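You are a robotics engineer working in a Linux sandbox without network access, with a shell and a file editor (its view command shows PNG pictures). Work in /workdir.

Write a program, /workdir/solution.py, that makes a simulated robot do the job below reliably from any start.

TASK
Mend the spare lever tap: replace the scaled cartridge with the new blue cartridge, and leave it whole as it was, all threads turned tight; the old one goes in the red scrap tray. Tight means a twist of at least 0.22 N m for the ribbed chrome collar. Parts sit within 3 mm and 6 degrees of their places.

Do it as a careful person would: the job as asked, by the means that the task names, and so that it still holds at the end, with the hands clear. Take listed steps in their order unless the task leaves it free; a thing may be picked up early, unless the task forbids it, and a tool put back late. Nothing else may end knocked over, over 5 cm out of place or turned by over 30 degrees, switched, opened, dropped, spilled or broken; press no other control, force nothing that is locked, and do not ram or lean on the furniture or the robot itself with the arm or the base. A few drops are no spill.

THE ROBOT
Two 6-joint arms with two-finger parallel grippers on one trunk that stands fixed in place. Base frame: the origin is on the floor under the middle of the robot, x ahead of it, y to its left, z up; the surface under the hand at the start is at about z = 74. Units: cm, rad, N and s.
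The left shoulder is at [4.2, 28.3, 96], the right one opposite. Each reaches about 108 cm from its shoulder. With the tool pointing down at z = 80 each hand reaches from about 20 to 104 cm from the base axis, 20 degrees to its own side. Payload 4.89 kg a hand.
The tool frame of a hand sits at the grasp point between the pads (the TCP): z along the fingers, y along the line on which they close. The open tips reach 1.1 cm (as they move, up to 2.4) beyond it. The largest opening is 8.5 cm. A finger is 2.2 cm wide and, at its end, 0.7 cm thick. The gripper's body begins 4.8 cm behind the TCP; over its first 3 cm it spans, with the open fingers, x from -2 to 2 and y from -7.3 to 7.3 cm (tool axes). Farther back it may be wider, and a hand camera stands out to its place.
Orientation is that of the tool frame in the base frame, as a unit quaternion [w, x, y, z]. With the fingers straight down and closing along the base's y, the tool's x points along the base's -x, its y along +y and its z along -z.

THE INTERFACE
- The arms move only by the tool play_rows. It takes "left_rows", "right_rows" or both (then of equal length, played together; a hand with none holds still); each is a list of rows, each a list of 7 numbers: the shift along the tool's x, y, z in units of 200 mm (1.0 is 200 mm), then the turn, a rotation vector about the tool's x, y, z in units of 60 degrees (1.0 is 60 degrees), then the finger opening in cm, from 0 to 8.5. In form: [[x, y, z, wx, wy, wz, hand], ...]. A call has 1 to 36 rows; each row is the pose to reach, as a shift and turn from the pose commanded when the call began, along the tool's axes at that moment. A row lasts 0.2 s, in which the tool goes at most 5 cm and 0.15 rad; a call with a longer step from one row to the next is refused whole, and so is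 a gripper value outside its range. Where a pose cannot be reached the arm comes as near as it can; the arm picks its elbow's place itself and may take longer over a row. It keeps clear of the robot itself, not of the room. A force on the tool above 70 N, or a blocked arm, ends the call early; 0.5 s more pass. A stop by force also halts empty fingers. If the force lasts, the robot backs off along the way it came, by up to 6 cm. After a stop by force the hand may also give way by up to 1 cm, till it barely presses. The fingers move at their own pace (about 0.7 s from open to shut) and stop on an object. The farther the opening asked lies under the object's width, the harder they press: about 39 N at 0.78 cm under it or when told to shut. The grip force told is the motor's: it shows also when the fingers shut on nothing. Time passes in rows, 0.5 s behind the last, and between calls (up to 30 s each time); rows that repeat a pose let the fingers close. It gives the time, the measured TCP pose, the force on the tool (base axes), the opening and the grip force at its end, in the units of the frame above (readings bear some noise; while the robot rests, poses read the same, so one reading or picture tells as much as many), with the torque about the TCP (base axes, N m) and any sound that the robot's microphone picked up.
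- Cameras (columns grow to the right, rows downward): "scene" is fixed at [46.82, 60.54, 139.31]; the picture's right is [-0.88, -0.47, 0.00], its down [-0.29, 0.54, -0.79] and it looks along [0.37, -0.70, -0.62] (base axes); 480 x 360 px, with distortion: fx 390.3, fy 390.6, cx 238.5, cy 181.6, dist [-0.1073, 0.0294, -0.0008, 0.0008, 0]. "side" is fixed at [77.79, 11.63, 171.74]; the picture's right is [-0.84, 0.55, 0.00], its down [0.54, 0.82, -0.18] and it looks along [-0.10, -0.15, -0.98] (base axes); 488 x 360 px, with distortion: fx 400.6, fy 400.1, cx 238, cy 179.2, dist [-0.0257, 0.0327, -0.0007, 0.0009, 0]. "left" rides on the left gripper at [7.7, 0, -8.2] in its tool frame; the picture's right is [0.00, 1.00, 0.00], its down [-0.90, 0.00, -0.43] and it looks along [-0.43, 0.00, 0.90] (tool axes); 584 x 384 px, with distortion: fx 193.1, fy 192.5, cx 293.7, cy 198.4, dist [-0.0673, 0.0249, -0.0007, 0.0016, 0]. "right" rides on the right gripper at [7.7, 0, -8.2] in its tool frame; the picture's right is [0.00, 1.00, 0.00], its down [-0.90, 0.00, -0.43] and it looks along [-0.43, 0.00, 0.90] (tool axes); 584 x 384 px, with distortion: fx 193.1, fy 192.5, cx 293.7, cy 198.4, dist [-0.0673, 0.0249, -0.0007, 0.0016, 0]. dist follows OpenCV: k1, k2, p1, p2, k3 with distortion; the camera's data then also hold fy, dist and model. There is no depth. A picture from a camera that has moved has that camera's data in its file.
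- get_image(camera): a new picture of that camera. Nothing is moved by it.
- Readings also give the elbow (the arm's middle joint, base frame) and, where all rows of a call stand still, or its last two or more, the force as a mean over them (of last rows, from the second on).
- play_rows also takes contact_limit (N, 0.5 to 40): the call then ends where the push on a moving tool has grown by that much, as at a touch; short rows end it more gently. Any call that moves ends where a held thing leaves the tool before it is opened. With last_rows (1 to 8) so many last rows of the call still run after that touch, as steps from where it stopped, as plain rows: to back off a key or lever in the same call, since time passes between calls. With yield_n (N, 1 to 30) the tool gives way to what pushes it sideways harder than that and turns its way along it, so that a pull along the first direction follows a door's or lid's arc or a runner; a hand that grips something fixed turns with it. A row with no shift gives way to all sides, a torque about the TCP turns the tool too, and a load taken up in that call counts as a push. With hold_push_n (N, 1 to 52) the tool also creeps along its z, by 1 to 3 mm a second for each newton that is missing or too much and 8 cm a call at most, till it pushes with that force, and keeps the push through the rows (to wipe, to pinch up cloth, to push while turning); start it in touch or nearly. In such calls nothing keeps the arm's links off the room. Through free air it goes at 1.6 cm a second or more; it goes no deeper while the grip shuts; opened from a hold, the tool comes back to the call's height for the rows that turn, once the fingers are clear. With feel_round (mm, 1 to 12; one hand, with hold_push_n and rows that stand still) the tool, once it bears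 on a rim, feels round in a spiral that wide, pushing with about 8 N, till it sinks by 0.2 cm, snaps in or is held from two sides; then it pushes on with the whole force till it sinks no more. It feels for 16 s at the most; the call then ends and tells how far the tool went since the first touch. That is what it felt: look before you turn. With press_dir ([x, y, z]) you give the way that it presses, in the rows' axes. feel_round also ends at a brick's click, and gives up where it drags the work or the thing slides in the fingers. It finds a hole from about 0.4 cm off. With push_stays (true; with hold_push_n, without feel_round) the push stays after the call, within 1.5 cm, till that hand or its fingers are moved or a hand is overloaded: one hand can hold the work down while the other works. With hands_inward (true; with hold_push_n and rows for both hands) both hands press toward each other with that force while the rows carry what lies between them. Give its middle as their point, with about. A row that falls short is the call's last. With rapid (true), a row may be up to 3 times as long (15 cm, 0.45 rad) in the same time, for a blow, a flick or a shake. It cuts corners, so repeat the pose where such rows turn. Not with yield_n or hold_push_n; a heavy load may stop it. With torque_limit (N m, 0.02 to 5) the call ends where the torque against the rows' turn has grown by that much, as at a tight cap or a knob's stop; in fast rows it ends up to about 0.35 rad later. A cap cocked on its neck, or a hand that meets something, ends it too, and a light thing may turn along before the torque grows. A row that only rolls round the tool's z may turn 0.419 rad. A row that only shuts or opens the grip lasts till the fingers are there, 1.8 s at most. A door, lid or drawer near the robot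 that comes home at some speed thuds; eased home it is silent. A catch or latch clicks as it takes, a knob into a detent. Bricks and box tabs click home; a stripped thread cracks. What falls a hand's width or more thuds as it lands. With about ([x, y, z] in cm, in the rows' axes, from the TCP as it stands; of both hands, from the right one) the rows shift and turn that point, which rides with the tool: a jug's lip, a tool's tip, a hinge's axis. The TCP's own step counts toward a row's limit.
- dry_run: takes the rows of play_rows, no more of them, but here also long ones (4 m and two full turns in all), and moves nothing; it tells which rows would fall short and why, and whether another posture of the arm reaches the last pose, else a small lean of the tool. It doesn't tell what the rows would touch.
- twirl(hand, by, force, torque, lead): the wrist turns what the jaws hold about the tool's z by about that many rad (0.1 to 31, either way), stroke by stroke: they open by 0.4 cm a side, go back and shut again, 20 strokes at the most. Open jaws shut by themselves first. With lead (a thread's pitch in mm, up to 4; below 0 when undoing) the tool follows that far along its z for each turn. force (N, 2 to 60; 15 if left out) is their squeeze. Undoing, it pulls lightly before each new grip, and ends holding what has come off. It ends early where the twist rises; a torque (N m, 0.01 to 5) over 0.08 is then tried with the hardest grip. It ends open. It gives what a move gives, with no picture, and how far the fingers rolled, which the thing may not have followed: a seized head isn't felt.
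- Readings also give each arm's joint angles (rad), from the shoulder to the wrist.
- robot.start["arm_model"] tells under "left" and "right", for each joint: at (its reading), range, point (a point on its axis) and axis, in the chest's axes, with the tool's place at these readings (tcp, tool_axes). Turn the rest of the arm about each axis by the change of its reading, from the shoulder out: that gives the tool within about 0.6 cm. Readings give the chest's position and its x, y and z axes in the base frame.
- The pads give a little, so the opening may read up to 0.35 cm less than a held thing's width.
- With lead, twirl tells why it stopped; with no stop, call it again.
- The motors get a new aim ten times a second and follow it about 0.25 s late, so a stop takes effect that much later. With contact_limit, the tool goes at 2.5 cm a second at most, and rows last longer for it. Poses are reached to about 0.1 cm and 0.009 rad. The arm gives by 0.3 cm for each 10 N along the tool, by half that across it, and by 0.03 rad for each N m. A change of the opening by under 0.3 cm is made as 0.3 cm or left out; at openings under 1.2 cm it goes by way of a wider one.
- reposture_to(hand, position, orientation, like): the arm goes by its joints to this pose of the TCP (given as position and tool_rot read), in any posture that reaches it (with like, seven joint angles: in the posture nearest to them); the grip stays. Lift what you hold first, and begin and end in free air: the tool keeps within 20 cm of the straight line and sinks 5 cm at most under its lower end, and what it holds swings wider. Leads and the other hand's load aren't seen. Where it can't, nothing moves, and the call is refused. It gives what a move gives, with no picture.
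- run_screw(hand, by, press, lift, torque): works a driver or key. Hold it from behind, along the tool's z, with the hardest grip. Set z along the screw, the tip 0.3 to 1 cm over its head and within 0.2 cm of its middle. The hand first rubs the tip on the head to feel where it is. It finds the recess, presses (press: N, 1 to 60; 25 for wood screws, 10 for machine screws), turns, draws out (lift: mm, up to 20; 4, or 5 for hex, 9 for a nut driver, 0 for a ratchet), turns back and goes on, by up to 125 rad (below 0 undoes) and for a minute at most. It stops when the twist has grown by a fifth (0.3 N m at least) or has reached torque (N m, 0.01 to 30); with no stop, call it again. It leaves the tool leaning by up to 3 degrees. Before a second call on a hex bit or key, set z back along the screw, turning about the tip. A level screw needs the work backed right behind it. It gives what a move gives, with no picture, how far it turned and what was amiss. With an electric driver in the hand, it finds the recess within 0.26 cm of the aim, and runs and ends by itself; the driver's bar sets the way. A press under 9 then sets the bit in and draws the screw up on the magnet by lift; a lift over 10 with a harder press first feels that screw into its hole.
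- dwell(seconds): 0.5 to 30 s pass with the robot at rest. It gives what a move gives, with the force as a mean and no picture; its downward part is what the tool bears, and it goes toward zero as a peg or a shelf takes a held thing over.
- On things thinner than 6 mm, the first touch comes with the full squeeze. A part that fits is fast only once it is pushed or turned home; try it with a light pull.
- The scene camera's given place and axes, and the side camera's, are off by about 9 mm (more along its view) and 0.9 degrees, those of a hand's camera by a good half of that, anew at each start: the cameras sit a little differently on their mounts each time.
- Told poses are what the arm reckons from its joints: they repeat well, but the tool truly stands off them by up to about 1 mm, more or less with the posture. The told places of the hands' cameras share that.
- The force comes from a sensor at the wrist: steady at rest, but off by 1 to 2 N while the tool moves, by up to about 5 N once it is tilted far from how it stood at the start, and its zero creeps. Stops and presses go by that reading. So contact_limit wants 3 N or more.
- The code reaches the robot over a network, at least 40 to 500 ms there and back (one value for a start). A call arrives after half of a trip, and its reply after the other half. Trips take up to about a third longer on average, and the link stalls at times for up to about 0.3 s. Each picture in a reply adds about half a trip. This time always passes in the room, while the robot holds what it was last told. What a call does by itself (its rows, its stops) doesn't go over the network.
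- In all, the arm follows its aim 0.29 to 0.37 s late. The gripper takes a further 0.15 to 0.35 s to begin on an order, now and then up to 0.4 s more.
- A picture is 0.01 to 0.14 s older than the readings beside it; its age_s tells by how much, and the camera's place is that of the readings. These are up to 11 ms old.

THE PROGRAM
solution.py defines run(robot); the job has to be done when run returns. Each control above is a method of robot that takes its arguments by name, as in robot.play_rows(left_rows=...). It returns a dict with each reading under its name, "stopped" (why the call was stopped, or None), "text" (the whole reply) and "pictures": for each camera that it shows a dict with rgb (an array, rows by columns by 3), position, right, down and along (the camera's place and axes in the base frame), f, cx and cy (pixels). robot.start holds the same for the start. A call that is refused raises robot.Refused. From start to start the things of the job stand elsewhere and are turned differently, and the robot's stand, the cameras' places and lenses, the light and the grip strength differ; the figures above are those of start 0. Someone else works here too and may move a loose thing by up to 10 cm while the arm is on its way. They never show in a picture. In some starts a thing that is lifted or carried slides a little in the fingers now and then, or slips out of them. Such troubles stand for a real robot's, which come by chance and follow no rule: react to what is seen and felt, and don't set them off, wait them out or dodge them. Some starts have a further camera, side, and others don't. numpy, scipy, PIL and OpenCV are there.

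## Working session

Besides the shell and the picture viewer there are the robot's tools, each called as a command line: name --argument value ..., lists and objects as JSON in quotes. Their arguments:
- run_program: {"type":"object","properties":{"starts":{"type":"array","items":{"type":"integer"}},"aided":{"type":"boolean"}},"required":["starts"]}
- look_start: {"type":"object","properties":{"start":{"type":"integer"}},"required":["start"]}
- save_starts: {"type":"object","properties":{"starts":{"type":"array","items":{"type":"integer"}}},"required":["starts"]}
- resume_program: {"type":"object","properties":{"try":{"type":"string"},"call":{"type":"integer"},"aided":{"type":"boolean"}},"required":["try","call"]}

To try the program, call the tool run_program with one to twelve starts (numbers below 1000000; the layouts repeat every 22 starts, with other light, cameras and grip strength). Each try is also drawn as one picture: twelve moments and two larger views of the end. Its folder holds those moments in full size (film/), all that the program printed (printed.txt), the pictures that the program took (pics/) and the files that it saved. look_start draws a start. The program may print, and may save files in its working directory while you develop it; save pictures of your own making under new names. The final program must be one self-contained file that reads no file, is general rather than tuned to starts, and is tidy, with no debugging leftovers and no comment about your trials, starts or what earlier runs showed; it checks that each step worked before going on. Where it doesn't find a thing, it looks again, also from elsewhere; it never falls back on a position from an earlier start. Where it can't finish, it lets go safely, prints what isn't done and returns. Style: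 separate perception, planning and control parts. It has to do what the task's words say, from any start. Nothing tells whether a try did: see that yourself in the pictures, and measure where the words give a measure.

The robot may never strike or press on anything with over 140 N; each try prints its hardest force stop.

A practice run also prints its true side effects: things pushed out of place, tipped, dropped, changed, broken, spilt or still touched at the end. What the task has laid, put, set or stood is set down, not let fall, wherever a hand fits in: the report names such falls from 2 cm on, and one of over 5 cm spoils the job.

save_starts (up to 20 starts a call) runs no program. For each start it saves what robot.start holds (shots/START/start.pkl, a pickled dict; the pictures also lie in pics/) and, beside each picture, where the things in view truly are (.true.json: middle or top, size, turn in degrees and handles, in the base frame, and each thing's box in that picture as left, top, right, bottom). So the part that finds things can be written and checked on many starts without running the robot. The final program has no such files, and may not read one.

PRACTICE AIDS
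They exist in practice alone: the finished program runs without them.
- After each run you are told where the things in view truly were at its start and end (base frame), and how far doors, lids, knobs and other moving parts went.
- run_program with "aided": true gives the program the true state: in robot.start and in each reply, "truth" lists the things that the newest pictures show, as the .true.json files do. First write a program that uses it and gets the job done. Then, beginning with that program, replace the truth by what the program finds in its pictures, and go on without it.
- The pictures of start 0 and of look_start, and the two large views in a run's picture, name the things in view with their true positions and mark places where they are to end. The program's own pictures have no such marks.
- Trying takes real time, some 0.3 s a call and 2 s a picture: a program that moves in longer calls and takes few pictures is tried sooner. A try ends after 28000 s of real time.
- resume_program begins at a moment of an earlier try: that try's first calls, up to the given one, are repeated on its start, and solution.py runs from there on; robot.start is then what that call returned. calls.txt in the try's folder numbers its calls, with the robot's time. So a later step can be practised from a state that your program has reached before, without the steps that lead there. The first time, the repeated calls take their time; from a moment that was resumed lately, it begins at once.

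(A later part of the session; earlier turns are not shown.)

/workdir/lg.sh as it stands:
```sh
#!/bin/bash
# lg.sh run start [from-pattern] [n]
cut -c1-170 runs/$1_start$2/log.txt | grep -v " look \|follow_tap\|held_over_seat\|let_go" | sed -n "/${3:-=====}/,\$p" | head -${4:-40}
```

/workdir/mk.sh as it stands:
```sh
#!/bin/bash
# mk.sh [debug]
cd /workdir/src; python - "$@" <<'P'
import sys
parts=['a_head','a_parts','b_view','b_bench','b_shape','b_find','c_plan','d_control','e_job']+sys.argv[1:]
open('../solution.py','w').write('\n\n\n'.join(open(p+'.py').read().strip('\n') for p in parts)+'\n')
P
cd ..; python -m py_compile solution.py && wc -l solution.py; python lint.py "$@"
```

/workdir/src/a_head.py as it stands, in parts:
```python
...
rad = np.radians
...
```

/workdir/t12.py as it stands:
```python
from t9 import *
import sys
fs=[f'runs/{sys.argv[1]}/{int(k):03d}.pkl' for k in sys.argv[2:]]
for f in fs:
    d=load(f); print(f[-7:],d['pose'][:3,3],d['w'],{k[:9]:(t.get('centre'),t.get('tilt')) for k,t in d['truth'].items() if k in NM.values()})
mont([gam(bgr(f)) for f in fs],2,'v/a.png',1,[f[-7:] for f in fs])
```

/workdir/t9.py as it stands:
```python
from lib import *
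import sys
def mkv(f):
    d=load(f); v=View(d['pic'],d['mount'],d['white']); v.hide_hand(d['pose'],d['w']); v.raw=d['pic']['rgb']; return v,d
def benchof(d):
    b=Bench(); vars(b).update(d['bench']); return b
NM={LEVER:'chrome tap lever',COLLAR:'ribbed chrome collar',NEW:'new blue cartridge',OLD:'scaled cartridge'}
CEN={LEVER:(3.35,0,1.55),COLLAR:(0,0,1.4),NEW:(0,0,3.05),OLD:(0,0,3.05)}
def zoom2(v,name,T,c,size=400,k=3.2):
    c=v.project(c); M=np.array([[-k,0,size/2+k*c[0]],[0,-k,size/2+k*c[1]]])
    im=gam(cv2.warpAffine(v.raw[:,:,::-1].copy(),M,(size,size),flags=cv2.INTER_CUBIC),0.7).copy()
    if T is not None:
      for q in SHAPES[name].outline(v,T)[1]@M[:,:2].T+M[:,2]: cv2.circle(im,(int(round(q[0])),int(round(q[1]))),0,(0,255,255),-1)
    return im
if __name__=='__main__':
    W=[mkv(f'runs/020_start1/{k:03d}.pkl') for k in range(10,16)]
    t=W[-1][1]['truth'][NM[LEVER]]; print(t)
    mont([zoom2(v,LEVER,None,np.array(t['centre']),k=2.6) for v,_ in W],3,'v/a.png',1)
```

```bash
cd /workdir && ./lg.sh 023 28 "===== screw the collar" 135 | cut -c1-150
```

```text
[262 620s] ===== screw the collar on tight
[262 620s] fitting_grasp collar -> [ 78.88 -16.    77.48] y149.9 t178.3  
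[265 625s] follow_part collar -> ([ 78.88 -15.94  75.08] y-157.4 t1.8, 0.646) ERR [-0.04  0.03 -0.02] tilt 0 yaw -172.0 
[270 634s] touch 6 -> False | at [ 78.78 -16.05  77.4 ] w7.22 F[ 0.4 -0.6 -0.2] Tz-0.01 
[272 638s] grip collar -> None | at [ 78.78 -16.04  77.44] w4.96 F[ 0.7 -0.5  0.1] Tz-0.01 
[272 638s] take collar -> None | at [ 78.78 -16.04  77.44] w4.96 F[ 0.7 -0.5  0.1] Tz-0.01 
[273 640s] touch 14 -> False | at [ 78.82 -16.08  78.63] w4.96 F[ 0.4 -0.4 -1.1] Tz-0.02 
[274 640s] find_held collar -> ([ 79.   -16.22  76.35] y-155.8 t8.3, 0.505) ERR [0.05 0.03 0.03] tilt 1 yaw -171.0 
[276 644s] find_held collar -> ([86.41 -3.97 89.1 ] y-156.3 t7.7, 0.491) ERR [ 0.03 -0.02 -0.01] tilt 8 yaw -171.0 
[278 647s] find_held collar -> ([86.46 -4.02 88.99] y-156.3 t0.4, 0.505) ERR [-0.03 -0.02 -0.01] tilt 1 yaw -171.0 
[284 660s] touch 4 -> True | at [86.53 -4.04 85.47] w4.88 F[-0.2  0.   1.4] Tz0.00 
[285 662s] press 5 5 -> None | at [86.52 -4.04 85.47] w4.88 F[ 1.5 -0.9  5.8] Tz0.00 
[286 665s] swing [86.51 -4.04 75.1 ] 1.000 -> True | at [86.5  -4.03 85.44] w4.88 F[ 0.2 -1.   4.6] Tz0.05 
[295 687s] touch 6 -> False | at [86.48 -4.02 85.48] w7.07 F[ 0.2  0.1 -0.5] Tz0.03 
[297 690s] grip collar -> None | at [86.49 -4.   85.54] w5.00 F[ 0.1  0.1 -0.5] Tz0.01 
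[313 747s]     fingers rolled: 2.915
[313 747s]     stopped: the twist at the wrist rose to the torque asked for
[313 747s] twirl 12 -> True | at [86.55 -3.99 85.13] w7.22 F[ 0.1  0.2 -0.6] Tz0.02 
[318 754s] fit_seated collar -> ([86.48 -4.01 83.03] y179.9 t0.7, 0.406) ERR [-0.01  0.    0.33] tilt 0 yaw -193.0 
[318 754s] watch_seated collar -> (0.330, -0.002) | at [86.52 -3.99 89.6 ] w7.22 F[-0.2 -0.6 -0.9] Tz0.02 
[323 766s] touch 6 -> False | at [86.47 -3.98 85.45] w7.22 F[0.1 0.2 0.2] Tz0.02 
[325 770s] grip collar -> None | at [86.51 -4.02 85.45] w5.00 F[ 0.  -0.2  0. ] Tz-0.07 
[326 772s]     stopped: stopped in row 4 (right hand): the torque grew by the amount asked; the commanded pose is 
[329 776s] tug 6 -> True | at [86.5  -4.02 85.47] w4.92 F[-3.  -0.4  0. ] Tz-0.25 
[334 784s] tug 6 -> True | at [86.53 -4.05 85.5 ] w5.03 F[-0.9  0.6 -0.1] Tz-0.09 
[339 791s] tug 6 -> True | at [86.55 -4.06 85.56] w5.00 F[3.4 3.1 0. ] Tz0.12 
[343 798s] tug 6 -> True | at [86.51 -4.04 85.53] w4.88 F[-0.4 -0.4  0.1] Tz-0.40 
[347 805s] tug 6 -> True | at [86.52 -4.04 85.55] w5.03 F[-2.6 -0.4  0.4] Tz-0.13 
[351 812s] tug 6 -> True | at [86.52 -4.04 85.61] w5.00 F[-2.3 -0.4  0. ] Tz0.11 
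[352 813s]     stopped: stopped in row 3 (right hand): the torque grew by the amount asked; the commanded pose is 
[355 817s] tug 6 -> True | at [86.53 -4.04 85.61] w5.00 F[-1.7 -0.7 -1.1] Tz-0.04 
[359 824s] tug 6 -> True | at [86.57 -4.01 85.66] w5.00 F[-0.3  0.3 -3.8] Tz0.18 
[364 833s]     stopped: stopped in row 2 (right hand): the torque grew by the amount asked; the commanded pose is 
[367 838s] tug 6 -> True | at [86.57 -4.04 85.62] w4.88 F[-2.6 -1.9 -0.1] Tz-0.36 
[368 839s]     stopped: stopped in row 2 (right hand): the torque grew by the amount asked; the commanded pose is 
[371 843s] tug 6 -> True | at [86.62 -4.05 85.69] w4.92 F[-1.7 -0.8  0. ] Tz-0.36 
[375 850s] tug 6 -> True | at [86.57 -4.01 85.72] w5.03 F[-0.7  1.1 -0.3] Tz0.05 
[380 858s] tug 6 -> True | at [86.55 -3.99 85.72] w5.00 F[-4.1  1.6  1.1] Tz0.32 
[384 864s] tug 6 -> True | at [86.53 -4.1  85.76] w4.88 F[ 0.4 -2.5 -3.3] Tz-0.24 
[387 871s] tug 6 -> True | at [86.58 -4.09 85.79] w5.00 F[ 0.5  0.7 -1.7] Tz-0.21 
[392 880s]     stopped: stopped in row 2 (right hand): the torque grew by the amount asked; the commanded pose is 
[395 884s] tug 6 -> True | at [86.55 -4.03 85.74] w4.88 F[-2.4 -0.9 -0.5] Tz0.52 
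[398 890s] !!!!! Trouble the collar did not come free ['fit_collar', 'remove_collar'] [86.55 -4.02 90.24]
[398 890s] ===== screw the collar on tight
[404 903s] touch 6 -> False | at [86.47 -4.   85.53] w7.07 F[ 0.1 -0.6  0.4] Tz0.01 
[406 906s] grip collar -> None | at [86.47 -4.   85.56] w5.03 F[ 0.3 -0.7  0.4] Tz-0.01 
[407 908s]     stopped: stopped in row 4 (right hand): the torque grew by the amount asked; the commanded pose is 
[408 921s]     fingers rolled: 0.157
[408 921s]     stopped: the twist at the wrist rose to the torque asked for
[408 921s] twirl 12 -> True | at [86.49 -3.95 85.56] w7.29 F[-0.3 -0.8  0.1] Tz-0.01 
[413 930s] fit_seated collar -> ([86.51 -4.05 82.75] y-179.8 t0.3, 0.446) ERR [ 0.01 -0.04  0.05] tilt 0 yaw -176.0 
[413 930s] watch_seated collar -> (0.055, 0.003) | at [86.49 -4.01 89.64] w7.22 F[-0.1 -0.4 -0.3] Tz0.00 
[413 930s] ===== fit the lever
[413 930s] fitting_grasp lever -> [ 79.87 -29.11  77.62] y173.7 t179.7  
[415 937s] follow_part lever -> ([ 79.81 -29.08  75.18] y22.1 t0.0, 0.527) ERR [ 0.01 -0.02  0.13] tilt 0 yaw 23.0 
[419 945s] touch 6 -> False | at [ 79.81 -29.08  77.62] w6.40 F[ 0.5 -0.5  0.7] Tz0.03 
[421 948s] grip lever -> None | at [ 79.81 -29.08  77.65] w4.14 F[ 0.3 -0.3  1.1] Tz0.03 
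[421 948s] take lever -> None | at [ 79.81 -29.08  77.65] w4.14 F[ 0.3 -0.3  1.1] Tz0.03 
[422 950s] touch 14 -> False | at [ 79.8  -29.13  78.78] w4.14 F[ 0.5 -0.4 -1. ] Tz-0.01 
[423 950s] find_held lever -> ([ 79.79 -29.13  76.31] y22.6 t0.2, 0.608) ERR [-0.01 -0.05  0.15] tilt 0 yaw 23.0 
[424 954s]     stopped: stopped in row 15 (right hand): the held thing left the tool; the commanded pose is now th
[424 954s] !!!!! Dropped the lever slipped out of the jaws ['fit_lever', 'start_lever', 'hold_over_tap', 'go', 'glide', 'glide', 'play', 'read'] [ 84.
[432 972s] find_loose lever -> ([ 84.65 -19.97  76.49] y112.6 t63.7, 0.490) ERR [-0.17 -0.31 -0.19] tilt 48 yaw -262.0 7.1s
[438 997s] find_loose lever -> ([ 84.63 -19.98  76.66] y108.8 t62.2, 0.411) ERR [-0.18 -0.32 -0.32] tilt 48 yaw -262.0 6.3s
[438 997s] ===== fit the lever
[438 997s] fitting_grasp lever -> None  
[438 997s] turn_over lever -> ([ 83.31 -14.78  78.28] y-145.8 t140.7, 0.600, [ 78.36 -25.22  79.92] y-78.8 t124.4, [ 80.04 -29.08  75.1 ] y112.5 t0.0)
[441 1018s] follow_part lever -> ([ 84.24 -19.84  76.66] y107.1 t61.9, 0.369) ERR [-0.45 -0.16 -0.29] tilt 48 yaw -262.0 
[441 1018s] !!!!! Trouble the lever was not where it had been ['fit_lever', 'start_lever', 'hold_over_tap', 'fetch', 'turn_over', 'pick', 'watch'] [ 8
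[449 1037s] find_loose lever -> ([ 83.9  -20.08  77.15] y111.8 t89.9, 0.424) ERR [-0.71 -0.41 -0.02] tilt 48 yaw -262.0 7.0s
[455 1063s] find_loose lever -> ([ 84.7  -19.98  76.62] y109.2 t57.8, 0.406) ERR [-0.12 -0.31 -0.21] tilt 48 yaw -262.0 6.8s
[455 1063s] ===== fit the lever
[455 1063s] fitting_grasp lever -> None  
[455 1063s] turn_over lever -> ([ 83.25 -14.86  78.39] y-136.6 t137.8, 0.600, [ 78.36 -25.22  79.92] y-78.8 t124.4, [ 80.04 -29.08  75.1 ] y112.5 t0.0
[458 1085s] follow_part lever -> ([ 84.26 -19.82  76.62] y107.6 t57.9, 0.446) ERR [-0.47 -0.14 -0.22] tilt 48 yaw -262.0 
[465 1098s] touch 6 -> False | at [ 82.94 -14.77  78.41] w1.92 F[-0.3  0.7  0.3] Tz-0.07 
[467 1101s] grip lever -> None | at [ 82.96 -14.71  78.56] w0.93 F[0.6 2.  3.2] Tz-0.04 
[467 1101s] take lever -> None | at [ 82.96 -14.71  78.56] w0.93 F[0.6 2.  3.2] Tz-0.04 
[468 1103s] touch 14 -> False | at [ 82.94 -14.74  80.51] w0.93 F[-0.3 -0.2 -1.6] Tz0.01 
[469 1103s] find_held lever -> ([ 83.52 -19.55  79.09] y94.5 t57.8, 0.310) ERR [-0.6   0.09 -0.28] tilt 60 yaw -263.0 
[471 1106s] find_held lever -> ([ 79.32 -28.2   78.21] y110.1 t34.6, 0.294) ERR [-0.95  1.1  -0.1 ] tilt 34 yaw -243.0 
[473 1112s] touch 3.500 -> True | at [ 78.36 -25.3   79.34] w0.93 F[ 0.4 -0.1  1.9] Tz0.05 
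[476 1116s] follow_part lever -> ([ 80.39 -28.83  75.1 ] y96.4 t0.5, 0.429) ERR [-0.09 -0.01  0.08] tilt 0 yaw -265.0 
[476 1116s] !!!!! Trouble the lever was not where it had been ['fit_lever', 'start_lever', 'hold_over_tap', 'fetch', 'turn_over', 'set_down', 'watch']
[484 1137s] find_loose lever -> ([ 80.39 -28.78  75.14] y95.6 t0.1, 0.390) ERR [-0.04  0.05  0.09] tilt 0 yaw -265.0 5.8s
[490 1161s] find_loose lever -> ([ 80.48 -28.87  75.15] y95.1 t0.2, 0.385) ERR [ 0.08 -0.04  0.11] tilt 0 yaw -265.0 8.4s
[490 1161s] ===== fit the lever
[490 1161s] fitting_grasp lever -> [ 80.48 -28.88  77.6 ] y-106.5 t179.8  
[493 1178s] follow_part lever -> ([ 81.23 -27.64  75.15] y84.6 t0.2, 0.026) ERR [-4.86  3.69  0.11] tilt 0 yaw -266.0 
[493 1178s] !!!!! Trouble the lever was not where it had been ['fit_lever', 'start_lever', 'hold_over_tap', 'fetch', 'pick', 'watch'] [ 80.48 -28.95  
[501 1196s] find_loose lever -> ([ 86.54 -31.15  75.12] y95.3 t0.1, 0.413) ERR [-0.17  0.19  0.07] tilt 0 yaw -266.0 5.8s
[507 1220s] find_loose lever -> ([ 86.74 -31.31  75.12] y95.0 t0.1, 0.398) ERR [0.04 0.03 0.06] tilt 0 yaw -266.0 6.0s
[507 1220s] ===== fit the lever
[507 1220s] fitting_grasp lever -> [ 86.73 -31.31  77.57] y55.6 t179.9  
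[510 1235s] follow_part lever -> ([ 86.64 -31.35  75.13] y94.4 t0.2, 0.529) ERR [-0.02 -0.02  0.09] tilt 0 yaw -266.0 
[515 1244s] touch 6 -> False | at [ 86.61 -31.3   77.58] w6.40 F[-0.1  0.4  0.6] Tz0.02 
[517 1248s] grip lever -> None | at [ 86.58 -31.39  77.63] w4.14 F[0.2 1.1 0.7] Tz0.02 
[517 1248s] take lever -> None | at [ 86.58 -31.39  77.63] w4.14 F[0.2 1.1 0.7] Tz0.02 
[518 1249s] touch 14 -> False | at [ 86.6  -31.34  78.79] w4.14 F[-0.2  0.  -1. ] Tz0.00 
[519 1249s] find_held lever -> ([ 86.58 -31.38  76.32] y94.1 t0.0, 0.553) ERR [-0.06 -0.04  0.07] tilt 0 yaw -266.0 
[521 1256s] find_held lever -> ([86.5  -4.07 89.12] y-179.9 t0.8, 0.588) ERR [-0.07 -0.07 -0.07] tilt 0 yaw -180.0 
[526 1266s] touch 4 -> False | at [86.49 -4.01 88.83] w4.14 F[-0.1  0.   1.8] Tz0.00 
[527 1269s] press 12 8 -> None | at [86.5  -4.01 88.82] w4.14 F[ 0.2  1.8 11.4] Tz0.01 
[528 1272s] press 12 10 -> None | at [86.5  -4.01 88.82] w4.14 F[ 0.3  1.9 11.3] Tz0.01 
[533 1279s] tug 6 -> False | at [86.54 -4.   89.47] w4.14 F[-0.2  0.3 -0.3] Tz-0.02 
[534 1282s] press 10 8 -> None | at [86.53 -3.98 88.81] w4.14 F[-0.2  1.  10.2] Tz0.00 
[540 1290s] fit_seated lever -> ([86.52 -3.98 86.29] y-179.9 t0.9, 0.538) ERR [-0.01  0.03  0.08] tilt 0 yaw -180.0 
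[540 1290s] watch_seated lever -> (0.137, -0.002) | at [86.45 -3.95 93.13] w7.25 F[0.2 0.2 0.8] Tz-0.02 
[545 1300s] touch 4 -> True | at [86.5  -4.   91.16] w2.04 F[-1.2 -0.1  1.8] Tz-0.02 
[546 1304s]     heard: snap
[546 1304s] press 50 10 -> None | at [86.48 -4.08 90.99] w1.85 F[-5.  -3.3 50.4] Tz-0.03 
[549 1309s] push_top lever -> -0.501 | at [86.43 -4.03 93.5 ] w1.96 F[-0.1 -0.2  0.2] Tz-0.02 
[559 1324s] touch 6 -> False | at [86.57 -4.   88.73] w6.40 F[-0.3  0.1  0.4] Tz0.01 
[561 1328s] grip lever -> None | at [86.55 -3.94 88.76] w4.14 F[2.6 2.8 1.3] Tz0.01 
[564 1334s] press 12 10 -> None | at [86.55 -3.94 88.76] w4.14 F[-0.9 -0.6 11.8] Tz0.00 
[569 1341s] tug 6 -> True | at [86.56 -3.94 88.76] w4.14 F[-1.8 -0.8 -3.2] Tz0.00 
[574 1348s] fit_seated lever -> ([86.5  -3.95 86.13] y-179.9 t1.2, 0.538) ERR [-0.02 -0.04  0.04] tilt 0 yaw -180.0 
[574 1348s] watch_seated lever -> (-0.022, -0.001) | at [86.64 -3.89 93.18] w7.25 F[-0.1  0.1  0.4] Tz-0.01 
[574 1348s] ===== check the result
[574 1348s] !!!!! NameError name 'arm' is not defined ['inspect'] [86.64 -3.89 93.18]
```

```bash
cd /workdir && ./lg.sh 023 23 "\[103 290s" 32; grep -n "stopped" runs/023_start23/log.txt | cut -c1-200; echo; sed -n '/INJECT/,/find_loose/p' runs/023_start32/log.txt | cut -c1-150; sed -n 84,98p runs/023_start32/calls.txt | cut -c1-220; python t12.py 023_start32 17 18 19 20
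```

```text
[103 290s] find_held lever -> ([ 77.45 -34.24  77.51] y-151.7 t91.1, 0.649) ERR [ 0.66  0.11 -1.12] tilt 91 yaw -233.0 
[105 294s] find_held lever -> ([ 77.85 -32.42  75.88] y-168.9 t33.7, 0.597) ERR [ 0.62  2.7  -2.07] tilt 34 yaw -177.0 
[107 300s] touch 3.500 -> True | at [ 72.82 -35.86  78.75] w0.88 F[0.  0.4 1.8] Tz0.04 
[110 304s] follow_part lever -> ([ 76.95 -36.38  75.09] y172.1 t0.9, 0.661) ERR [-0.06 -0.35  0.07] tilt 0 yaw -186.0 
[110 304s] is_parked lever -> True  
[110 304s] ===== unscrew the collar
[117 321s] touch 6 -> False | at [76.51 -9.01 85.04] w7.20 F[ 0.8 -0.6  0.4] Tz-0.02 
[119 324s] grip collar -> None | at [76.53 -9.02 85.1 ] w4.95 F[ 0.6 -1.1  0.4] Tz-0.05 
[139 372s] tug 6 -> False | at [76.5  -9.   86.27] w4.88 F[ 0.6 -0.9 -1.1] Tz-0.03 
[139 372s] take collar -> None | at [76.5  -9.   86.27] w4.88 F[ 0.6 -0.9 -1.1] Tz-0.03 
[140 376s] touch 14 -> False | at [76.52 -9.06 91.04] w4.88 F[ 0.  -0.4 -0.9] Tz-0.02 
[141 376s] find_held collar -> ([76.54 -9.04 88.67] y-142.7 t0.4, 0.661) ERR [-0.06 -0.05 -0.03] tilt 0 yaw -159.0 
[141 376s] parking collar -> [ 86.98 -20.03  77.47] y7.2 t179.9  
[143 381s] find_held collar -> ([ 86.97 -19.95  76.53] y-171.9 t1.0, 0.684) ERR [ 0.05 -0.06  0.03] tilt 0 yaw -189.0 
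[145 386s] touch 3.500 -> True | at [ 86.93 -19.99  77.48] w4.88 F[-0.3  0.   1.1] Tz0.02 
[148 390s] follow_part collar -> ([ 87.03 -20.    75.1 ] y-171.3 t0.8, 0.659) ERR [ 0.02 -0.01  0.  ] tilt 0 yaw -189.0 
[148 390s] is_parked collar -> True  
[148 390s] ===== put the old cartridge in the scrap tray
[148 390s] old_grasp -> [76.51 -9.03 86.15] y164.9 t180.0  
[155 404s] touch 6 -> False | at [76.55 -9.01 86.21] w5.67 F[0.2 0.  0.5] Tz0.00 
[157 408s] grip old cartridge -> None | at [76.55 -9.02 86.23] w3.45 F[-0.1 -0.8  2.7] Tz0.09 
[157 408s] take old cartridge -> None | at [76.55 -9.02 86.23] w3.45 F[-0.1 -0.8  2.7] Tz0.09 
[159 411s] find_held old cartridge -> ([76.45 -9.07 84.97] y179.9 t0.1, 0.616) ERR [-0.05  0.03  0.02] tilt 0 yaw -180.0 
[161 416s] find_held old cartridge -> ([76.58  9.94 78.56] y-170.3 t0.3, 0.679) ERR [-0.01  0.03  0.01] tilt 0 yaw -171.0 
[161 416s] find_tray -> [76.41  9.97 75.1 ] y-0.1 t0.0  
[163 418s] find_held old cartridge -> ([76.5   9.94 77.05] y-170.1 t0.2, 0.693) ERR [ 0.01 -0.05  0.  ] tilt 0 yaw -171.0 
[165 424s] touch 3.500 -> True | at [76.58  9.99 80.64] w3.45 F[0.  0.4 1.1] Tz0.03 
[168 428s] follow_part old cartridge -> ([76.48  9.93 75.51] y-170.3 t7.1, 0.627) ERR [ 0.1  -0.01 -0.16] tilt 7 yaw -170.0 
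[168 428s] ===== fit the new cartridge
[168 428s] fitting_grasp new cartridge -> [ 82.11 -28.26  78.84] y-39.0 t171.6  
[171 436s] follow_part new cartridge -> ([ 82.54 -28.32  75.24] y160.2 t7.6, 0.751) ERR [ 0.06  0.02 -0.04] tilt 8 yaw -200.0 
[176 445s] touch 6 -> False | at [ 82.17 -28.14  78.84] w5.72 F[ 0.5 -0.2  0.3] Tz0.01 
25:[30 65s]     stopped: stopped in row 7 (right hand): the held thing left the tool; the commanded pose is now the
185:[266 641s]     stopped: the twist at the wrist rose to the torque asked for
219:[304 716s]     stopped: stopped in row 9 (right hand): the force on the tool passed its limit at 70 N (the reading

[86 171s] INJECT old cartridge [76.43 14.14 83.78]
[90 178s] !!!!! Dropped test drop ['scrap_old', 'go', 'glide'] [76.47 14.95 84.32]
[94 184s]     heard: thud
[95 184s] look 18
[97 186s] look 19
[99 193s] look 20
[99 193s] find_loose old cartridge -> ([77.12 16.79 77.24] y-116.3 t90.3, 0.677) ERR [-0.05 -0.17 -0.08] tilt 90 yaw -86.0 2.9s
84 167.6 s play_rows
85 167.7 s get_image
86 171.2 s play_rows
87 173.1 s play_rows
88 174.7 s dwell
89 176.4 s play_rows
90 177.5 s dwell
91 178.8 s play_rows
92 179.9 s play_rows
93 181.6 s play_rows
94 183.7 s play_rows
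95 183.8 s get_image
96 186.3 s play_rows
97 186.4 s get_image
98 192.8 s play_rows
017.pkl [76.39  0.8  89.74] 3.46 {'new blue ': ([86.3, -5.1, 78.3], 8), 'ribbed ch': ([86.9, 24.0, 76.5], 0), 'chrome ta': ([82.7, 11.0, 76.6], 0), 'scaled ca': ([76.4, 0.9, 88.0], 0)}
018.pkl [76.4  14.76 97.08] 8.5 {'new blue ': ([86.3, -5.1, 78.3], 8), 'ribbed ch': ([86.9, 24.0, 76.5], 0), 'chrome ta': ([82.7, 11.0, 76.6], 0), 'scaled ca': ([77.0, 20.0, 77.3], 90)}
019.pkl [64.25 17.21 93.2 ] 8.5 {'new blue ': ([86.3, -5.1, 78.3], 8), 'ribbed ch': ([86.9, 24.0, 76.5], 0), 'chrome ta': ([82.7, 11.0, 76.6], 0), 'scaled ca': ([77.0, 20.0, 77.3], 90)}
020.pkl [76.43 14.75 97.06] 8.5 {'new blue ': ([86.3, -5.1, 78.3], 8), 'ribbed ch': ([86.9, 24.0, 76.5], 0), 'chrome ta': ([82.7, 11.0, 76.6], 0), 'scaled ca': ([77.0, 20.0, 77.3], 90)}
```

View /workdir/v/a.png

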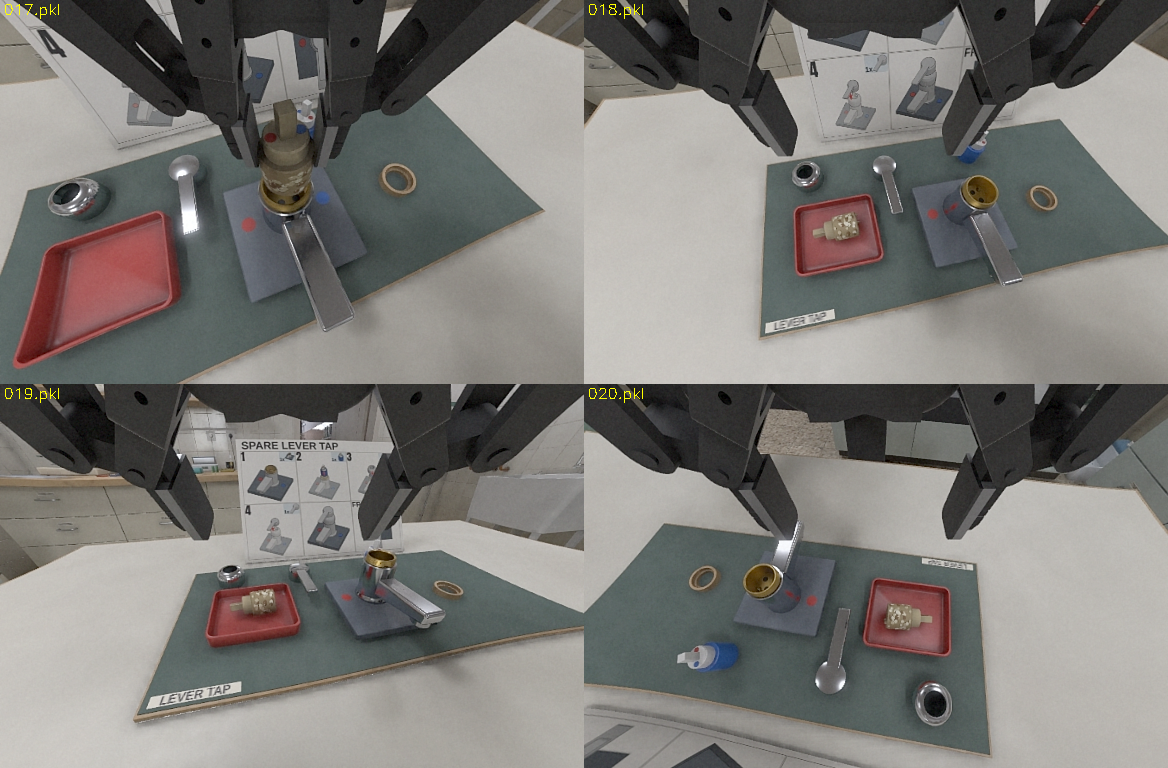

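```bash
cd /workdir && sed -n 200,240p runs/023_start23/log.txt | cut -c1-260; echo; ./lg.sh 023 22 "INJECT" 32;  echo; ./lg.sh 023 29 "INJECT" 32
```

```text
[281 668s] look 53
[281 668s] find_held lever -> ([ 77.18 -35.94  76.35] y174.2 t1.3, 0.695) ERR [ 0.01 -0.01  0.04] tilt 0 yaw -186.0 
[283 674s] look 54
[283 674s] find_held lever -> ([76.55 -9.08 88.94] y179.5 t0.9, 0.648) ERR [ 0.03 -0.05 -0.06] tilt 1 yaw -180.0 
[283 674s] follow_tap -> [76.52 -9.07 75.1 ] y179.9 t0.0  
[285 678s] held_over_seat lever -> 2.942 | at [76.46 -9.06 91.66] w4.15 F[0. 0. 0.] Tz0.00 
[286 682s] touch 4 -> True | at [76.49 -9.03 88.78] w4.15 F[-0.4  0.3  2. ] Tz0.02 
[287 685s] press 12 8 -> None | at [76.51 -9.03 88.77] w4.15 F[-2.6 -1.7 11.3] Tz0.03 
[287 685s] held_over_seat lever -> 0.052 | at [76.51 -9.03 88.77] w4.15 F[-2.6 -1.7 11.3] Tz0.03 
[288 688s] press 12 10 -> None | at [76.51 -9.03 88.77] w4.15 F[-2.6 -1.2 11.4] Tz0.02 
[292 694s] tug 6 -> False | at [76.42 -9.05 89.37] w4.15 F[0.  0.  0.5] Tz-0.01 
[293 696s] press 10 8 -> None | at [76.45 -9.06 88.76] w4.15 F[ 0.7 -0.2 10. ] Tz0.03 
[296 702s] let_go lever -> None | at [76.44 -9.08 93.34] w6.35 F[-0.4 -0.1  1.4] Tz0.00 
[299 704s] look 55
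[299 704s] fit_seated lever -> ([76.54 -9.05 86.23] y-180.0 t0.4, 0.685) ERR [-0.01 -0.05 -0.  ] tilt 0 yaw -180.0 
[299 704s] follow_tap -> [76.55 -9.05 75.1 ] y179.9 t0.0  
[299 704s] watch_seated lever -> (0.082, 0.003) | at [76.45 -9.07 93.16] w7.25 F[ 0.2 -0.2  1.6] Tz0.02 
[303 714s] touch 4 -> True | at [76.49 -9.07 91.16] w2.00 F[ 0.4 -0.5  1.1] Tz0.03 
[304 716s]     heard: snap
[304 716s]     stopped: stopped in row 9 (right hand): the force on the tool passed its limit at 70 N (the reading
[304 716s] press 50 10 -> None | at [76.61 -9.06 91.03] w2.00 F[1.3 0.  2.2] Tz0.02 
[305 717s] push_top lever -> -0.461 | at [76.6  -9.09 93.39] w2.05 F[ 0.8 -0.1 -0.6] Tz0.00 
[308 721s] look 56
[308 721s] follow_tap -> [76.55 -9.06 75.1 ] y179.8 t0.0  
[313 730s] touch 6 -> False | at [76.48 -9.05 88.65] w6.40 F[0.4 0.5 0.7] Tz0.00 
[315 734s] grip lever -> None | at [76.48 -9.03 88.68] w4.15 F[0.3 0.2 0.5] Tz-0.01 
[316 736s] press 12 10 -> None | at [76.48 -9.03 88.68] w4.15 F[-2.1 -1.1 11.7] Tz-0.02 
[321 745s] tug 6 -> True | at [76.48 -9.03 88.68] w4.15 F[-0.8  0.2 -4.1] Tz0.02 
[323 750s] let_go lever -> None | at [76.5  -8.98 93.23] w6.35 F[ 0.3  0.4 -0.1] Tz-0.03 
[326 753s] look 57
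[326 753s] fit_seated lever -> ([76.55 -9.07 86.17] y-179.8 t0.4, 0.716) ERR [ 0.   -0.07  0.03] tilt 0 yaw -180.0 
[326 753s] follow_tap -> [76.58 -9.08 75.1 ] y179.9 t0.0  
[326 753s] watch_seated lever -> (0.017, 0.006) | at [76.61 -8.98 93.14] w7.25 F[ 0.2  0.  -0.3] Tz0.00 
[326 753s] ===== check the result
[326 753s] !!!!! NameError name 'arm' is not defined ['inspect'] [76.61 -8.98 93.14]

[220 431s] INJECT lever [82.44  6.07 86.31]
[223 437s] !!!!! Dropped test drop ['fit_lever', 'start_lever', 'hold_over_tap', 'go', 'glide'] [82.43  6.08 86.83]
[231 452s] find_loose lever -> ([83.88  5.69 75.11] y150.4 t0.2, 0.560) ERR [0.06 0.04 0.05] tilt 0 yaw -210.0 7.4s
[237 477s] find_loose lever -> ([83.86  5.7  75.15] y149.9 t0.2, 0.597) ERR [0.05 0.08 0.09] tilt 0 yaw -210.0 11.1s
[237 477s] ===== fit the lever
[237 477s] fitting_grasp lever -> None  
[237 477s] turn_over lever -> ([77.96  9.11 79.38] y13.1 t179.8, 1.730, [88.01 21.36 79.35] y90.0 t180.0, [88.01 28.16 75.1 ] y-90.0 t0.0)  11.7s
[240 506s] follow_part lever -> ([83.95  5.69 75.15] y150.0 t0.0, 0.682) ERR [0.15 0.07 0.1 ] tilt 0 yaw -210.0 
[247 517s] touch 6 -> True | at [78.08  9.1  79.93] w3.92 F[ 0.2  0.3 -0.3] Tz0.00 
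[248 519s] !!!!! Trouble the fingers met something on their way in ['fit_lever', 'start_lever', 'hold_over_tap', 'fetch', 'turn_over', 'pick', 'grip'] [78.07  9.12 84.49]
[256 534s] find_loose lever -> ([83.86  5.7  75.12] y150.1 t0.1, 0.583) ERR [0.05 0.07 0.06] tilt 0 yaw -210.0 7.9s
[262 560s] find_loose lever -> ([83.89  5.71 75.15] y150.0 t0.3, 0.574) ERR [0.08 0.09 0.08] tilt 0 yaw -210.0 10.6s
[262 560s] ===== fit the lever
[262 560s] fitting_grasp lever -> None  
[262 560s] turn_over lever -> ([77.98  9.12 79.36] y176.6 t179.7, 1.730, [88.01 21.36 79.35] y-90.0 t180.0, [88.01 28.16 75.1 ] y-90.0 t0.0)  10.9s
[265 586s] follow_part lever -> ([83.92  5.8  75.16] y150.4 t0.2, 0.589) ERR [0.11 0.15 0.12] tilt 0 yaw -210.0 
[272 597s] touch 6 -> False | at [77.99  9.19 79.46] w3.92 F[0.  2.1 2.1] Tz-0.05 
[274 600s] grip lever -> None | at [77.98  9.13 79.4 ] w1.81 F[ 0.6 -0.4 -0.1] Tz0.00 
[274 600s] take lever -> None | at [77.98  9.13 79.4 ] w1.81 F[ 0.6 -0.4 -0.1] Tz0.00 
[275 602s] touch 14 -> False | at [78.01  9.19 81.54] w1.81 F[-0.1 -0.1 -1.9] Tz-0.01 
[276 602s] find_held lever -> ([84.04  5.94 77.69] y150.3 t3.8, 0.676) ERR [0.13 0.13 0.22] tilt 0 yaw -210.0 
[279 612s] find_held lever -> ([88.11 28.1  76.46] y-90.2 t1.3, 0.662) ERR [0.09 0.19 0.38] tilt 5 yaw -90.0 
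[281 616s] touch 3.500 -> True | at [87.98 21.38 80.15] w1.81 F[0.4 0.7 0.9] Tz-0.01 
[284 620s] follow_part lever -> ([88.08 27.93 75.11] y-89.7 t1.1, 0.613) ERR [0.1  0.21 0.12] tilt 0 yaw -90.0 
[284 620s] fitting_grasp lever -> [88.08 27.98 77.56] y88.2 t178.9  
[287 628s] follow_part lever -> ([88.15 27.95 75.12] y-89.7 t0.5, 0.598) ERR [0.17 0.22 0.1 ] tilt 0 yaw -90.0 
[294 639s] touch 6 -> False | at [88.09 27.99 77.53] w6.40 F[ 0.1 -0.6 -0.4] Tz0.01 
[296 642s] grip lever -> None | at [88.09 27.99 77.55] w4.16 F[ 0.1 -0.3 -0.1] Tz0.02 
[296 642s] take lever -> None | at [88.09 27.99 77.55] w4.16 F[ 0.1 -0.3 -0.1] Tz0.02 
[297 644s] touch 14 -> False | at [88.07 27.97 78.74] w4.16 F[ 0.4 -0.5 -1.6] Tz0.00 
[298 644s] find_held lever -> ([88.21 27.93 76.33] y-90.1 t0.5, 0.709) ERR [0.1  0.19 0.11] tilt 0 yaw -91.0 
[301 651s] find_held lever -> ([76.74  1.25 89.01] y179.5 t1.9, 0.659) ERR [ 0.14  0.08 -0.16] tilt 1 yaw -180.0 

[105 204s] INJECT new cartridge [ 88.23 -14.51  87.09]
[108 209s] !!!!! Dropped test drop ['fit_new', 'start_new', 'hold_over_tap', 'go', 'glide'] [ 88.02 -13.58  88.  ]
[115 225s] find_on_tap new cartridge -> None  1.5s
[121 240s] find_loose new cartridge -> ([ 87.13 -19.6   76.83] y23.6 t90.6, 0.800) ERR [-0.04  0.2  -0.1 ] tilt 90 yaw -13.0 2.0s
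[127 259s] find_loose new cartridge -> ([ 87.11 -19.59  76.92] y23.6 t90.6, 0.804) ERR [-0.06  0.21 -0.01] tilt 90 yaw -13.0 3.0s
[127 259s] ===== fit the new cartridge
[127 259s] fitting_grasp new cartridge -> None  
[127 259s] turn_over new cartridge -> ([ 84.88 -18.72  78.17] y-78.8 t152.6, 3.500, [ 92.96 -34.86  77.78] y-90.0 t119.4, [ 92.96 -33.83  75.1 ] y90.0 t0.0)  5.8s
[130 275s] follow_part new cartridge -> ([ 87.09 -19.55  76.91] y25.4 t90.3, 0.800) ERR [-0.08  0.23 -0.01] tilt 90 yaw -13.0 
[134 282s] touch 6 -> True | at [ 84.7  -18.44  78.75] w4.51 F[0. 0. 0.] Tz-0.02 
[135 284s] !!!!! Trouble the fingers met something on their way in ['fit_new', 'start_new', 'hold_over_tap', 'fetch', 'turn_over', 'pick', 'grip'] [ 83.15 -16.99  82.74]
[143 298s] find_loose new cartridge -> ([ 87.11 -19.61  76.86] y23.0 t90.4, 0.809) ERR [-0.05  0.2  -0.07] tilt 90 yaw -13.0 1.7s
[149 317s] find_loose new cartridge -> ([ 87.11 -19.59  76.9 ] y23.5 t90.3, 0.830) ERR [-0.06  0.21 -0.02] tilt 90 yaw -13.0 3.2s
[149 317s] ===== fit the new cartridge
[149 317s] fitting_grasp new cartridge -> None  
[149 317s] turn_over new cartridge -> ([ 84.89 -18.72  78.17] y-79.5 t152.9, 3.500, [ 92.96 -34.86  77.78] y-90.0 t119.4, [ 92.96 -33.83  75.1 ] y90.0 t0.0)  6.5s
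[152 334s] follow_part new cartridge -> ([ 87.07 -19.55  76.92] y25.6 t90.4, 0.808) ERR [-0.11  0.23 -0.01] tilt 90 yaw -13.0 
[156 342s] touch 6 -> True | at [ 84.68 -18.65  78.48] w4.51 F[-1.1 -1.   0. ] Tz0.04 
[158 344s] grip new cartridge -> None | at [ 84.67 -18.59  78.56] w3.48 F[ 0.8 -0.8  2.5] Tz0.02 
[158 344s] take new cartridge -> None | at [ 84.67 -18.59  78.56] w3.48 F[ 0.8 -0.8  2.5] Tz0.02 
[159 346s] touch 14 -> False | at [ 84.65 -18.58  80.56] w3.48 F[-0.7 -0.2 -0.5] Tz0.01 
[160 346s] find_held new cartridge -> ([ 87.07 -19.55  78.94] y25.1 t90.4, 0.712) ERR [-0.1   0.25  0.02] tilt 90 yaw -13.0 
[162 353s] find_held new cartridge -> ([ 92.87 -33.47  76.46] y-66.9 t6.7, 0.740) ERR [-0.01  0.09 -0.01] tilt 7 yaw -67.0 
[164 357s] touch 3.500 -> True | at [ 92.89 -34.82  78.31] w3.48 F[-0.6  0.   0.3] Tz-0.08 
[167 360s] follow_part new cartridge -> ([ 92.85 -33.45  75.17] y-68.5 t7.5, 0.782) ERR [-0.08  0.19 -0.11] tilt 7 yaw -68.0 
[167 360s] fitting_grasp new cartridge -> [ 93.05 -33.9   78.9 ] y165.1 t174.7  
[170 368s] follow_part new cartridge -> ([ 92.93 -33.41  75.2 ] y-67.1 t8.0, 0.762) ERR [ 0.01  0.2  -0.08] tilt 7 yaw -68.0 
[174 375s] touch 6 -> False | at [ 93.13 -33.88  78.94] w5.76 F[1.1 0.  0.4] Tz0.03 
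[176 377s] grip new cartridge -> None | at [ 93.14 -33.9   78.96] w3.48 F[1.  0.4 0.7] Tz0.03 
[176 377s] take new cartridge -> None | at [ 93.14 -33.9   78.96] w3.48 F[1.  0.4 0.7] Tz0.03 
[177 379s] touch 14 -> False | at [ 93.15 -33.89  80.08] w3.48 F[ 0.9  0.  -0.8] Tz0.00 
[178 379s] find_held new cartridge -> ([ 92.96 -33.35  76.34] y-67.1 t8.0, 0.706) ERR [ 0.05  0.16 -0.14] tilt 8 yaw -68.0 
```

```bash
cd /workdir && cat src/exw.py; cat mkp.sh; sed -n 310,330p runs/023_start28/calls.txt; cat > src/exloose.py <<'P'
def run(robot):
    np.set_printoptions(suppress=True,precision=2)
    r=robot.dwell(seconds=0.6); print(r['text'][:900])
    def yaw():
        p=robot.get_image(camera='right'); return [(t['yaw'],t['centre']) for t in p['truth'] if 'collar' in t['name']]
    print(yaw())
    for k in range(30):
        s=-0.03 if k<20 else -0.15
        r=robot.play_rows(right_rows=[[0,0,0,0,0,s/2/rad(60),0],[0,0,0,0,0,s/rad(60),0],[0,0,0,0,0,s/rad(60),0]])
        print(k,r['right_wrist_torque'],r['right_width'],r['right_gripper_force'],r['right_joint angles'][-1],yaw(),[l for l in r['text'].split('\n') if 'heard' in l])
P
./mk.sh exloose
```

```text
np.set_printoptions(suppress=True,precision=2)
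def run(robot):
    T={t['name']:t for t in robot.start['truth']}; c=np.array(T['ribbed chrome collar']['centre'])
    side='left' if c[1]>2 else 'right'; a=Arm(robot,side); o=Arm(robot,'left' if side=='right' else 'right'); sg=1 if o.side=='left' else -1
    o.glide([placed(o.aim,(45,sg*45,112))],step=4.5)
    g=tool_pose((*c[:2],88.6),np.pi); a.opening=6.5; a.glide([raised(g,5),g],step=4); a.tare(); a.fingers(0); fs=[]
    for k in range(12):
        a.line(raised(a.aim,0.3 if k==0 else 0.1),rest=0); fs.append(round(float(-a.force[2]),1))
        if fs[-1]<4: break
    print('lever',fs,'z',a.position[2])
    a.line(raised(g,0.6)); a.line(g,step=0.2);  print('back',a.force,a.position); a.line(raised(g,-0.5),step=0.2); print('push',a.force,a.position); a.line(g)
    a.line(raised(a.aim,0.25)); print('test',a.force,a.position); a.line(g)
    a.fingers(7); g=raised(g,-2.9); a.line(g); a.fingers(0); a.line(raised(g,1.5),step=0.3,rest=3); print('weight',a.force,a.position,a.torque); a.line(g,step=0.3); a.fingers(7)
cat src/a_head.py src/a_parts.py src/c_plan.py src/d_control.py src/proto.py > solution.py
310 725.0 s play_rows
311 727.5 s play_rows
312 728.8 s dwell
313 746.7 s twirl
314 748.4 s play_rows
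315 750.5 s play_rows
316 752.0 s play_rows
317 753.7 s play_rows
318 754.0 s get_image
319 759.6 s play_rows
320 759.9 s get_image
321 761.4 s play_rows
322 763.2 s dwell
323 765.9 s play_rows
324 768.4 s play_rows
325 769.7 s dwell
326 771.5 s play_rows
327 773.0 s play_rows
328 774.5 s play_rows
329 775.9 s play_rows
330 777.8 s play_rows
2409 solution.py
unused global TRAY_TINT
unused member Arm torque
```

resume_program --try "023_start28" --call 325 --aided true

```text
start 28: the program ran to its end; ended at 831 s after 62 calls; force stops 0; side effects: monobloc collar is still touched; picture: runs/024_start28/film.png
truly, at the start (base frame, cm): new blue cartridge middle [95.1, -12.5, 78.3], turned -127.0 degrees; ribbed chrome collar middle [86.5, -4.0, 84.1], turned -90.0 degrees; chrome tap lever middle [83.1, -4.0, 87.7], turned -90.0 degrees; scrap tray top [86.5, 15.0, 75.5], turned -90.0 degrees; red scrap tray middle [86.5, 15.0, 76.2], turned -90.0 degrees
truly, at the end (base frame, cm): new blue cartridge middle [86.5, -4.0, 84.4], turned -89.0 degrees; ribbed chrome collar middle [86.5, -4.0, 84.1], turned -34.0 degrees; chrome tap lever middle [82.9, -27.8, 76.6], turned 113.0 degrees; scaled cartridge middle [86.8, 14.9, 78.7], turned 73.0 degrees; scrap tray top [86.5, 15.0, 75.5], turned -90.0 degrees; spare lever tap middle [83.5, -4.0, 79.3], turned -90.0 degrees; lever tap work board middle [88.5, -4.0, 75.1], turned -90.0 degrees; red scrap tray middle [86.5, 15.0, 76.2], turned -90.0 degrees; lever tap leaflet middle [115.6, -1.4, 87.3], turned -89.0 degrees
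rce: [0.05, -0.2, 0.47]
right_wrist_torque: [0.23, 0.17, -0.24]
right_width: 5.0
right_gripper_force: 51.3
right_joint angles: [0.29, 1.162, 0.0, 0.489, 1.649, 1.573, 2.705]
right_elbow: [43.2, -30.19, 112.91]
chest position: [-0.01, -0.01, 96.01]
chest axes: [[1.0, 0.0, 0.0], [0.0, 1.0, 0.0], [0.0, 0.0, 1.0]]
[(-103.0, [86.5, -4.0, 84.1])]
0 [0.04, 0.01, -0.73] 5.0 51.1 2.695 [(-102.0, [86.5, -4.0, 84.1])] []
1 [0.17, 0.21, -0.74] 5.0 51.8 2.669 [(-102.0, [86.5, -4.0, 84.1])] []
2 [0.03, 0.0, -0.7] 5.03 51.3 2.632 [(-102.0, [86.5, -4.0, 84.1])] []
3 [0.08, 0.06, -0.56] 5.03 52.0 2.595 [(-101.0, [86.5, -4.0, 84.1])] []
4 [0.02, 0.06, -0.49] 5.03 51.8 2.566 [(-101.0, [86.5, -4.0, 84.1])] []
5 [0.1, 0.06, -0.5] 5.03 51.4 2.539 [(-101.0, [86.5, -4.0, 84.1])] []
6 [0.06, 0.13, -0.43] 5.03 52.3 2.505 [(-101.0, [86.5, -4.0, 84.1])] []
7 [-0.09, -0.1, -0.28] 5.0 51.6 2.473 [(-100.0, [86.5, -4.0, 84.1])] []
8 [-0.03, -0.15, -0.24] 5.0 50.5 2.438 [(-100.0, [86.5, -4.0, 84.1])] []
9 [0.05, 0.04, -0.16] 4.96 49.0 2.405 [(-100.0, [86.5, -4.0, 84.1])] []
10 [0.01, 0.1, 0.09] 4.92 48.0 2.372 [(-100.0, [86.5, -4.0, 84.1])] []
11 [-0.2, -0.36, -0.09] 4.92 45.8 2.337 [(-100.0, [86.5, -4.0, 84.1])] []
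12 [0.1, 0.07, -0.43] 4.88 45.2 2.325 [(-100.0, [86.5, -4.0, 84.1])] []
13 [0.04, 0.02, -0.7] 4.88 45.7 2.3 [(-100.0, [86.5, -4.0, 84.1])] []
14 [-0.07, 0.14, -0.87] 4.88 45.5 2.278 [(-100.0, [86.5, -4.0, 84.1])] []
15 [-0.03, 0.26, -1.11] 4.88 45.4 2.257 [(-99.0, [86.5, -4.0, 84.1])] []
16 [0.03, 0.28, -1.05] 4.92 47.1 2.222 [(-98.0, [86.5, -4.0, 84.1])] []
17 [0.0, 0.24, -0.98] 4.96 48.6 2.19 [(-98.0, [86.5, -4.0, 84.1])] []
18 [0.0, 0.25, -1.01] 4.96 48.9 2.168 [(-97.0, [86.5, -4.0, 84.1])] []
19 [0.02, -0.07, -0.83] 5.0 50.6 2.126 [(-97.0, [86.5, -4.0, 84.1])] []
20 [0.07, 0.15, -0.52] 5.03 51.9 1.963 [(-97.0, [86.5, -4.0, 84.1])] []
21 [0.02, -0.08, -0.11] 4.96 48.7 1.803 [(-96.0, [86.5, -4.0, 84.1])] []
22 [0.06, -0.04, -1.1] 4.88 45.7 1.686 [(-96.0, [86.5, -4.0, 84.1])] []
23 [0.12, -0.43, -0.55] 4.88 46.7 1.518 [(-87.0, [86.5, -4.0, 84.1])] []
24 [0.03, 0.05, -0.11] 4.88 45.7 1.356 [(-78.0, [86.5, -4.0, 84.1])] []
25 [-0.04, -0.12, 0.01] 4.88 46.1 1.204 [(-69.0, [86.5, -4.0, 84.1])] []
26 [0.0, 0.17, -0.02] 4.88 45.9 1.049 [(-60.0, [86.5, -4.0, 84.1])] []
27 [0.23, 0.17, -0.03] 4.88 45.8 0.902 [(-52.0, [86.5, -4.0, 84.1])] []
28 [0.43, 0.05, -0.03] 4.88 45.7 0.749 [(-43.0, [86.5, -4.0, 84.1])] []
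29 [-0.43, -0.03, 0.06] 4.88 46.4 0.602 [(-34.0, [86.5, -4.0, 84.1])] []
```

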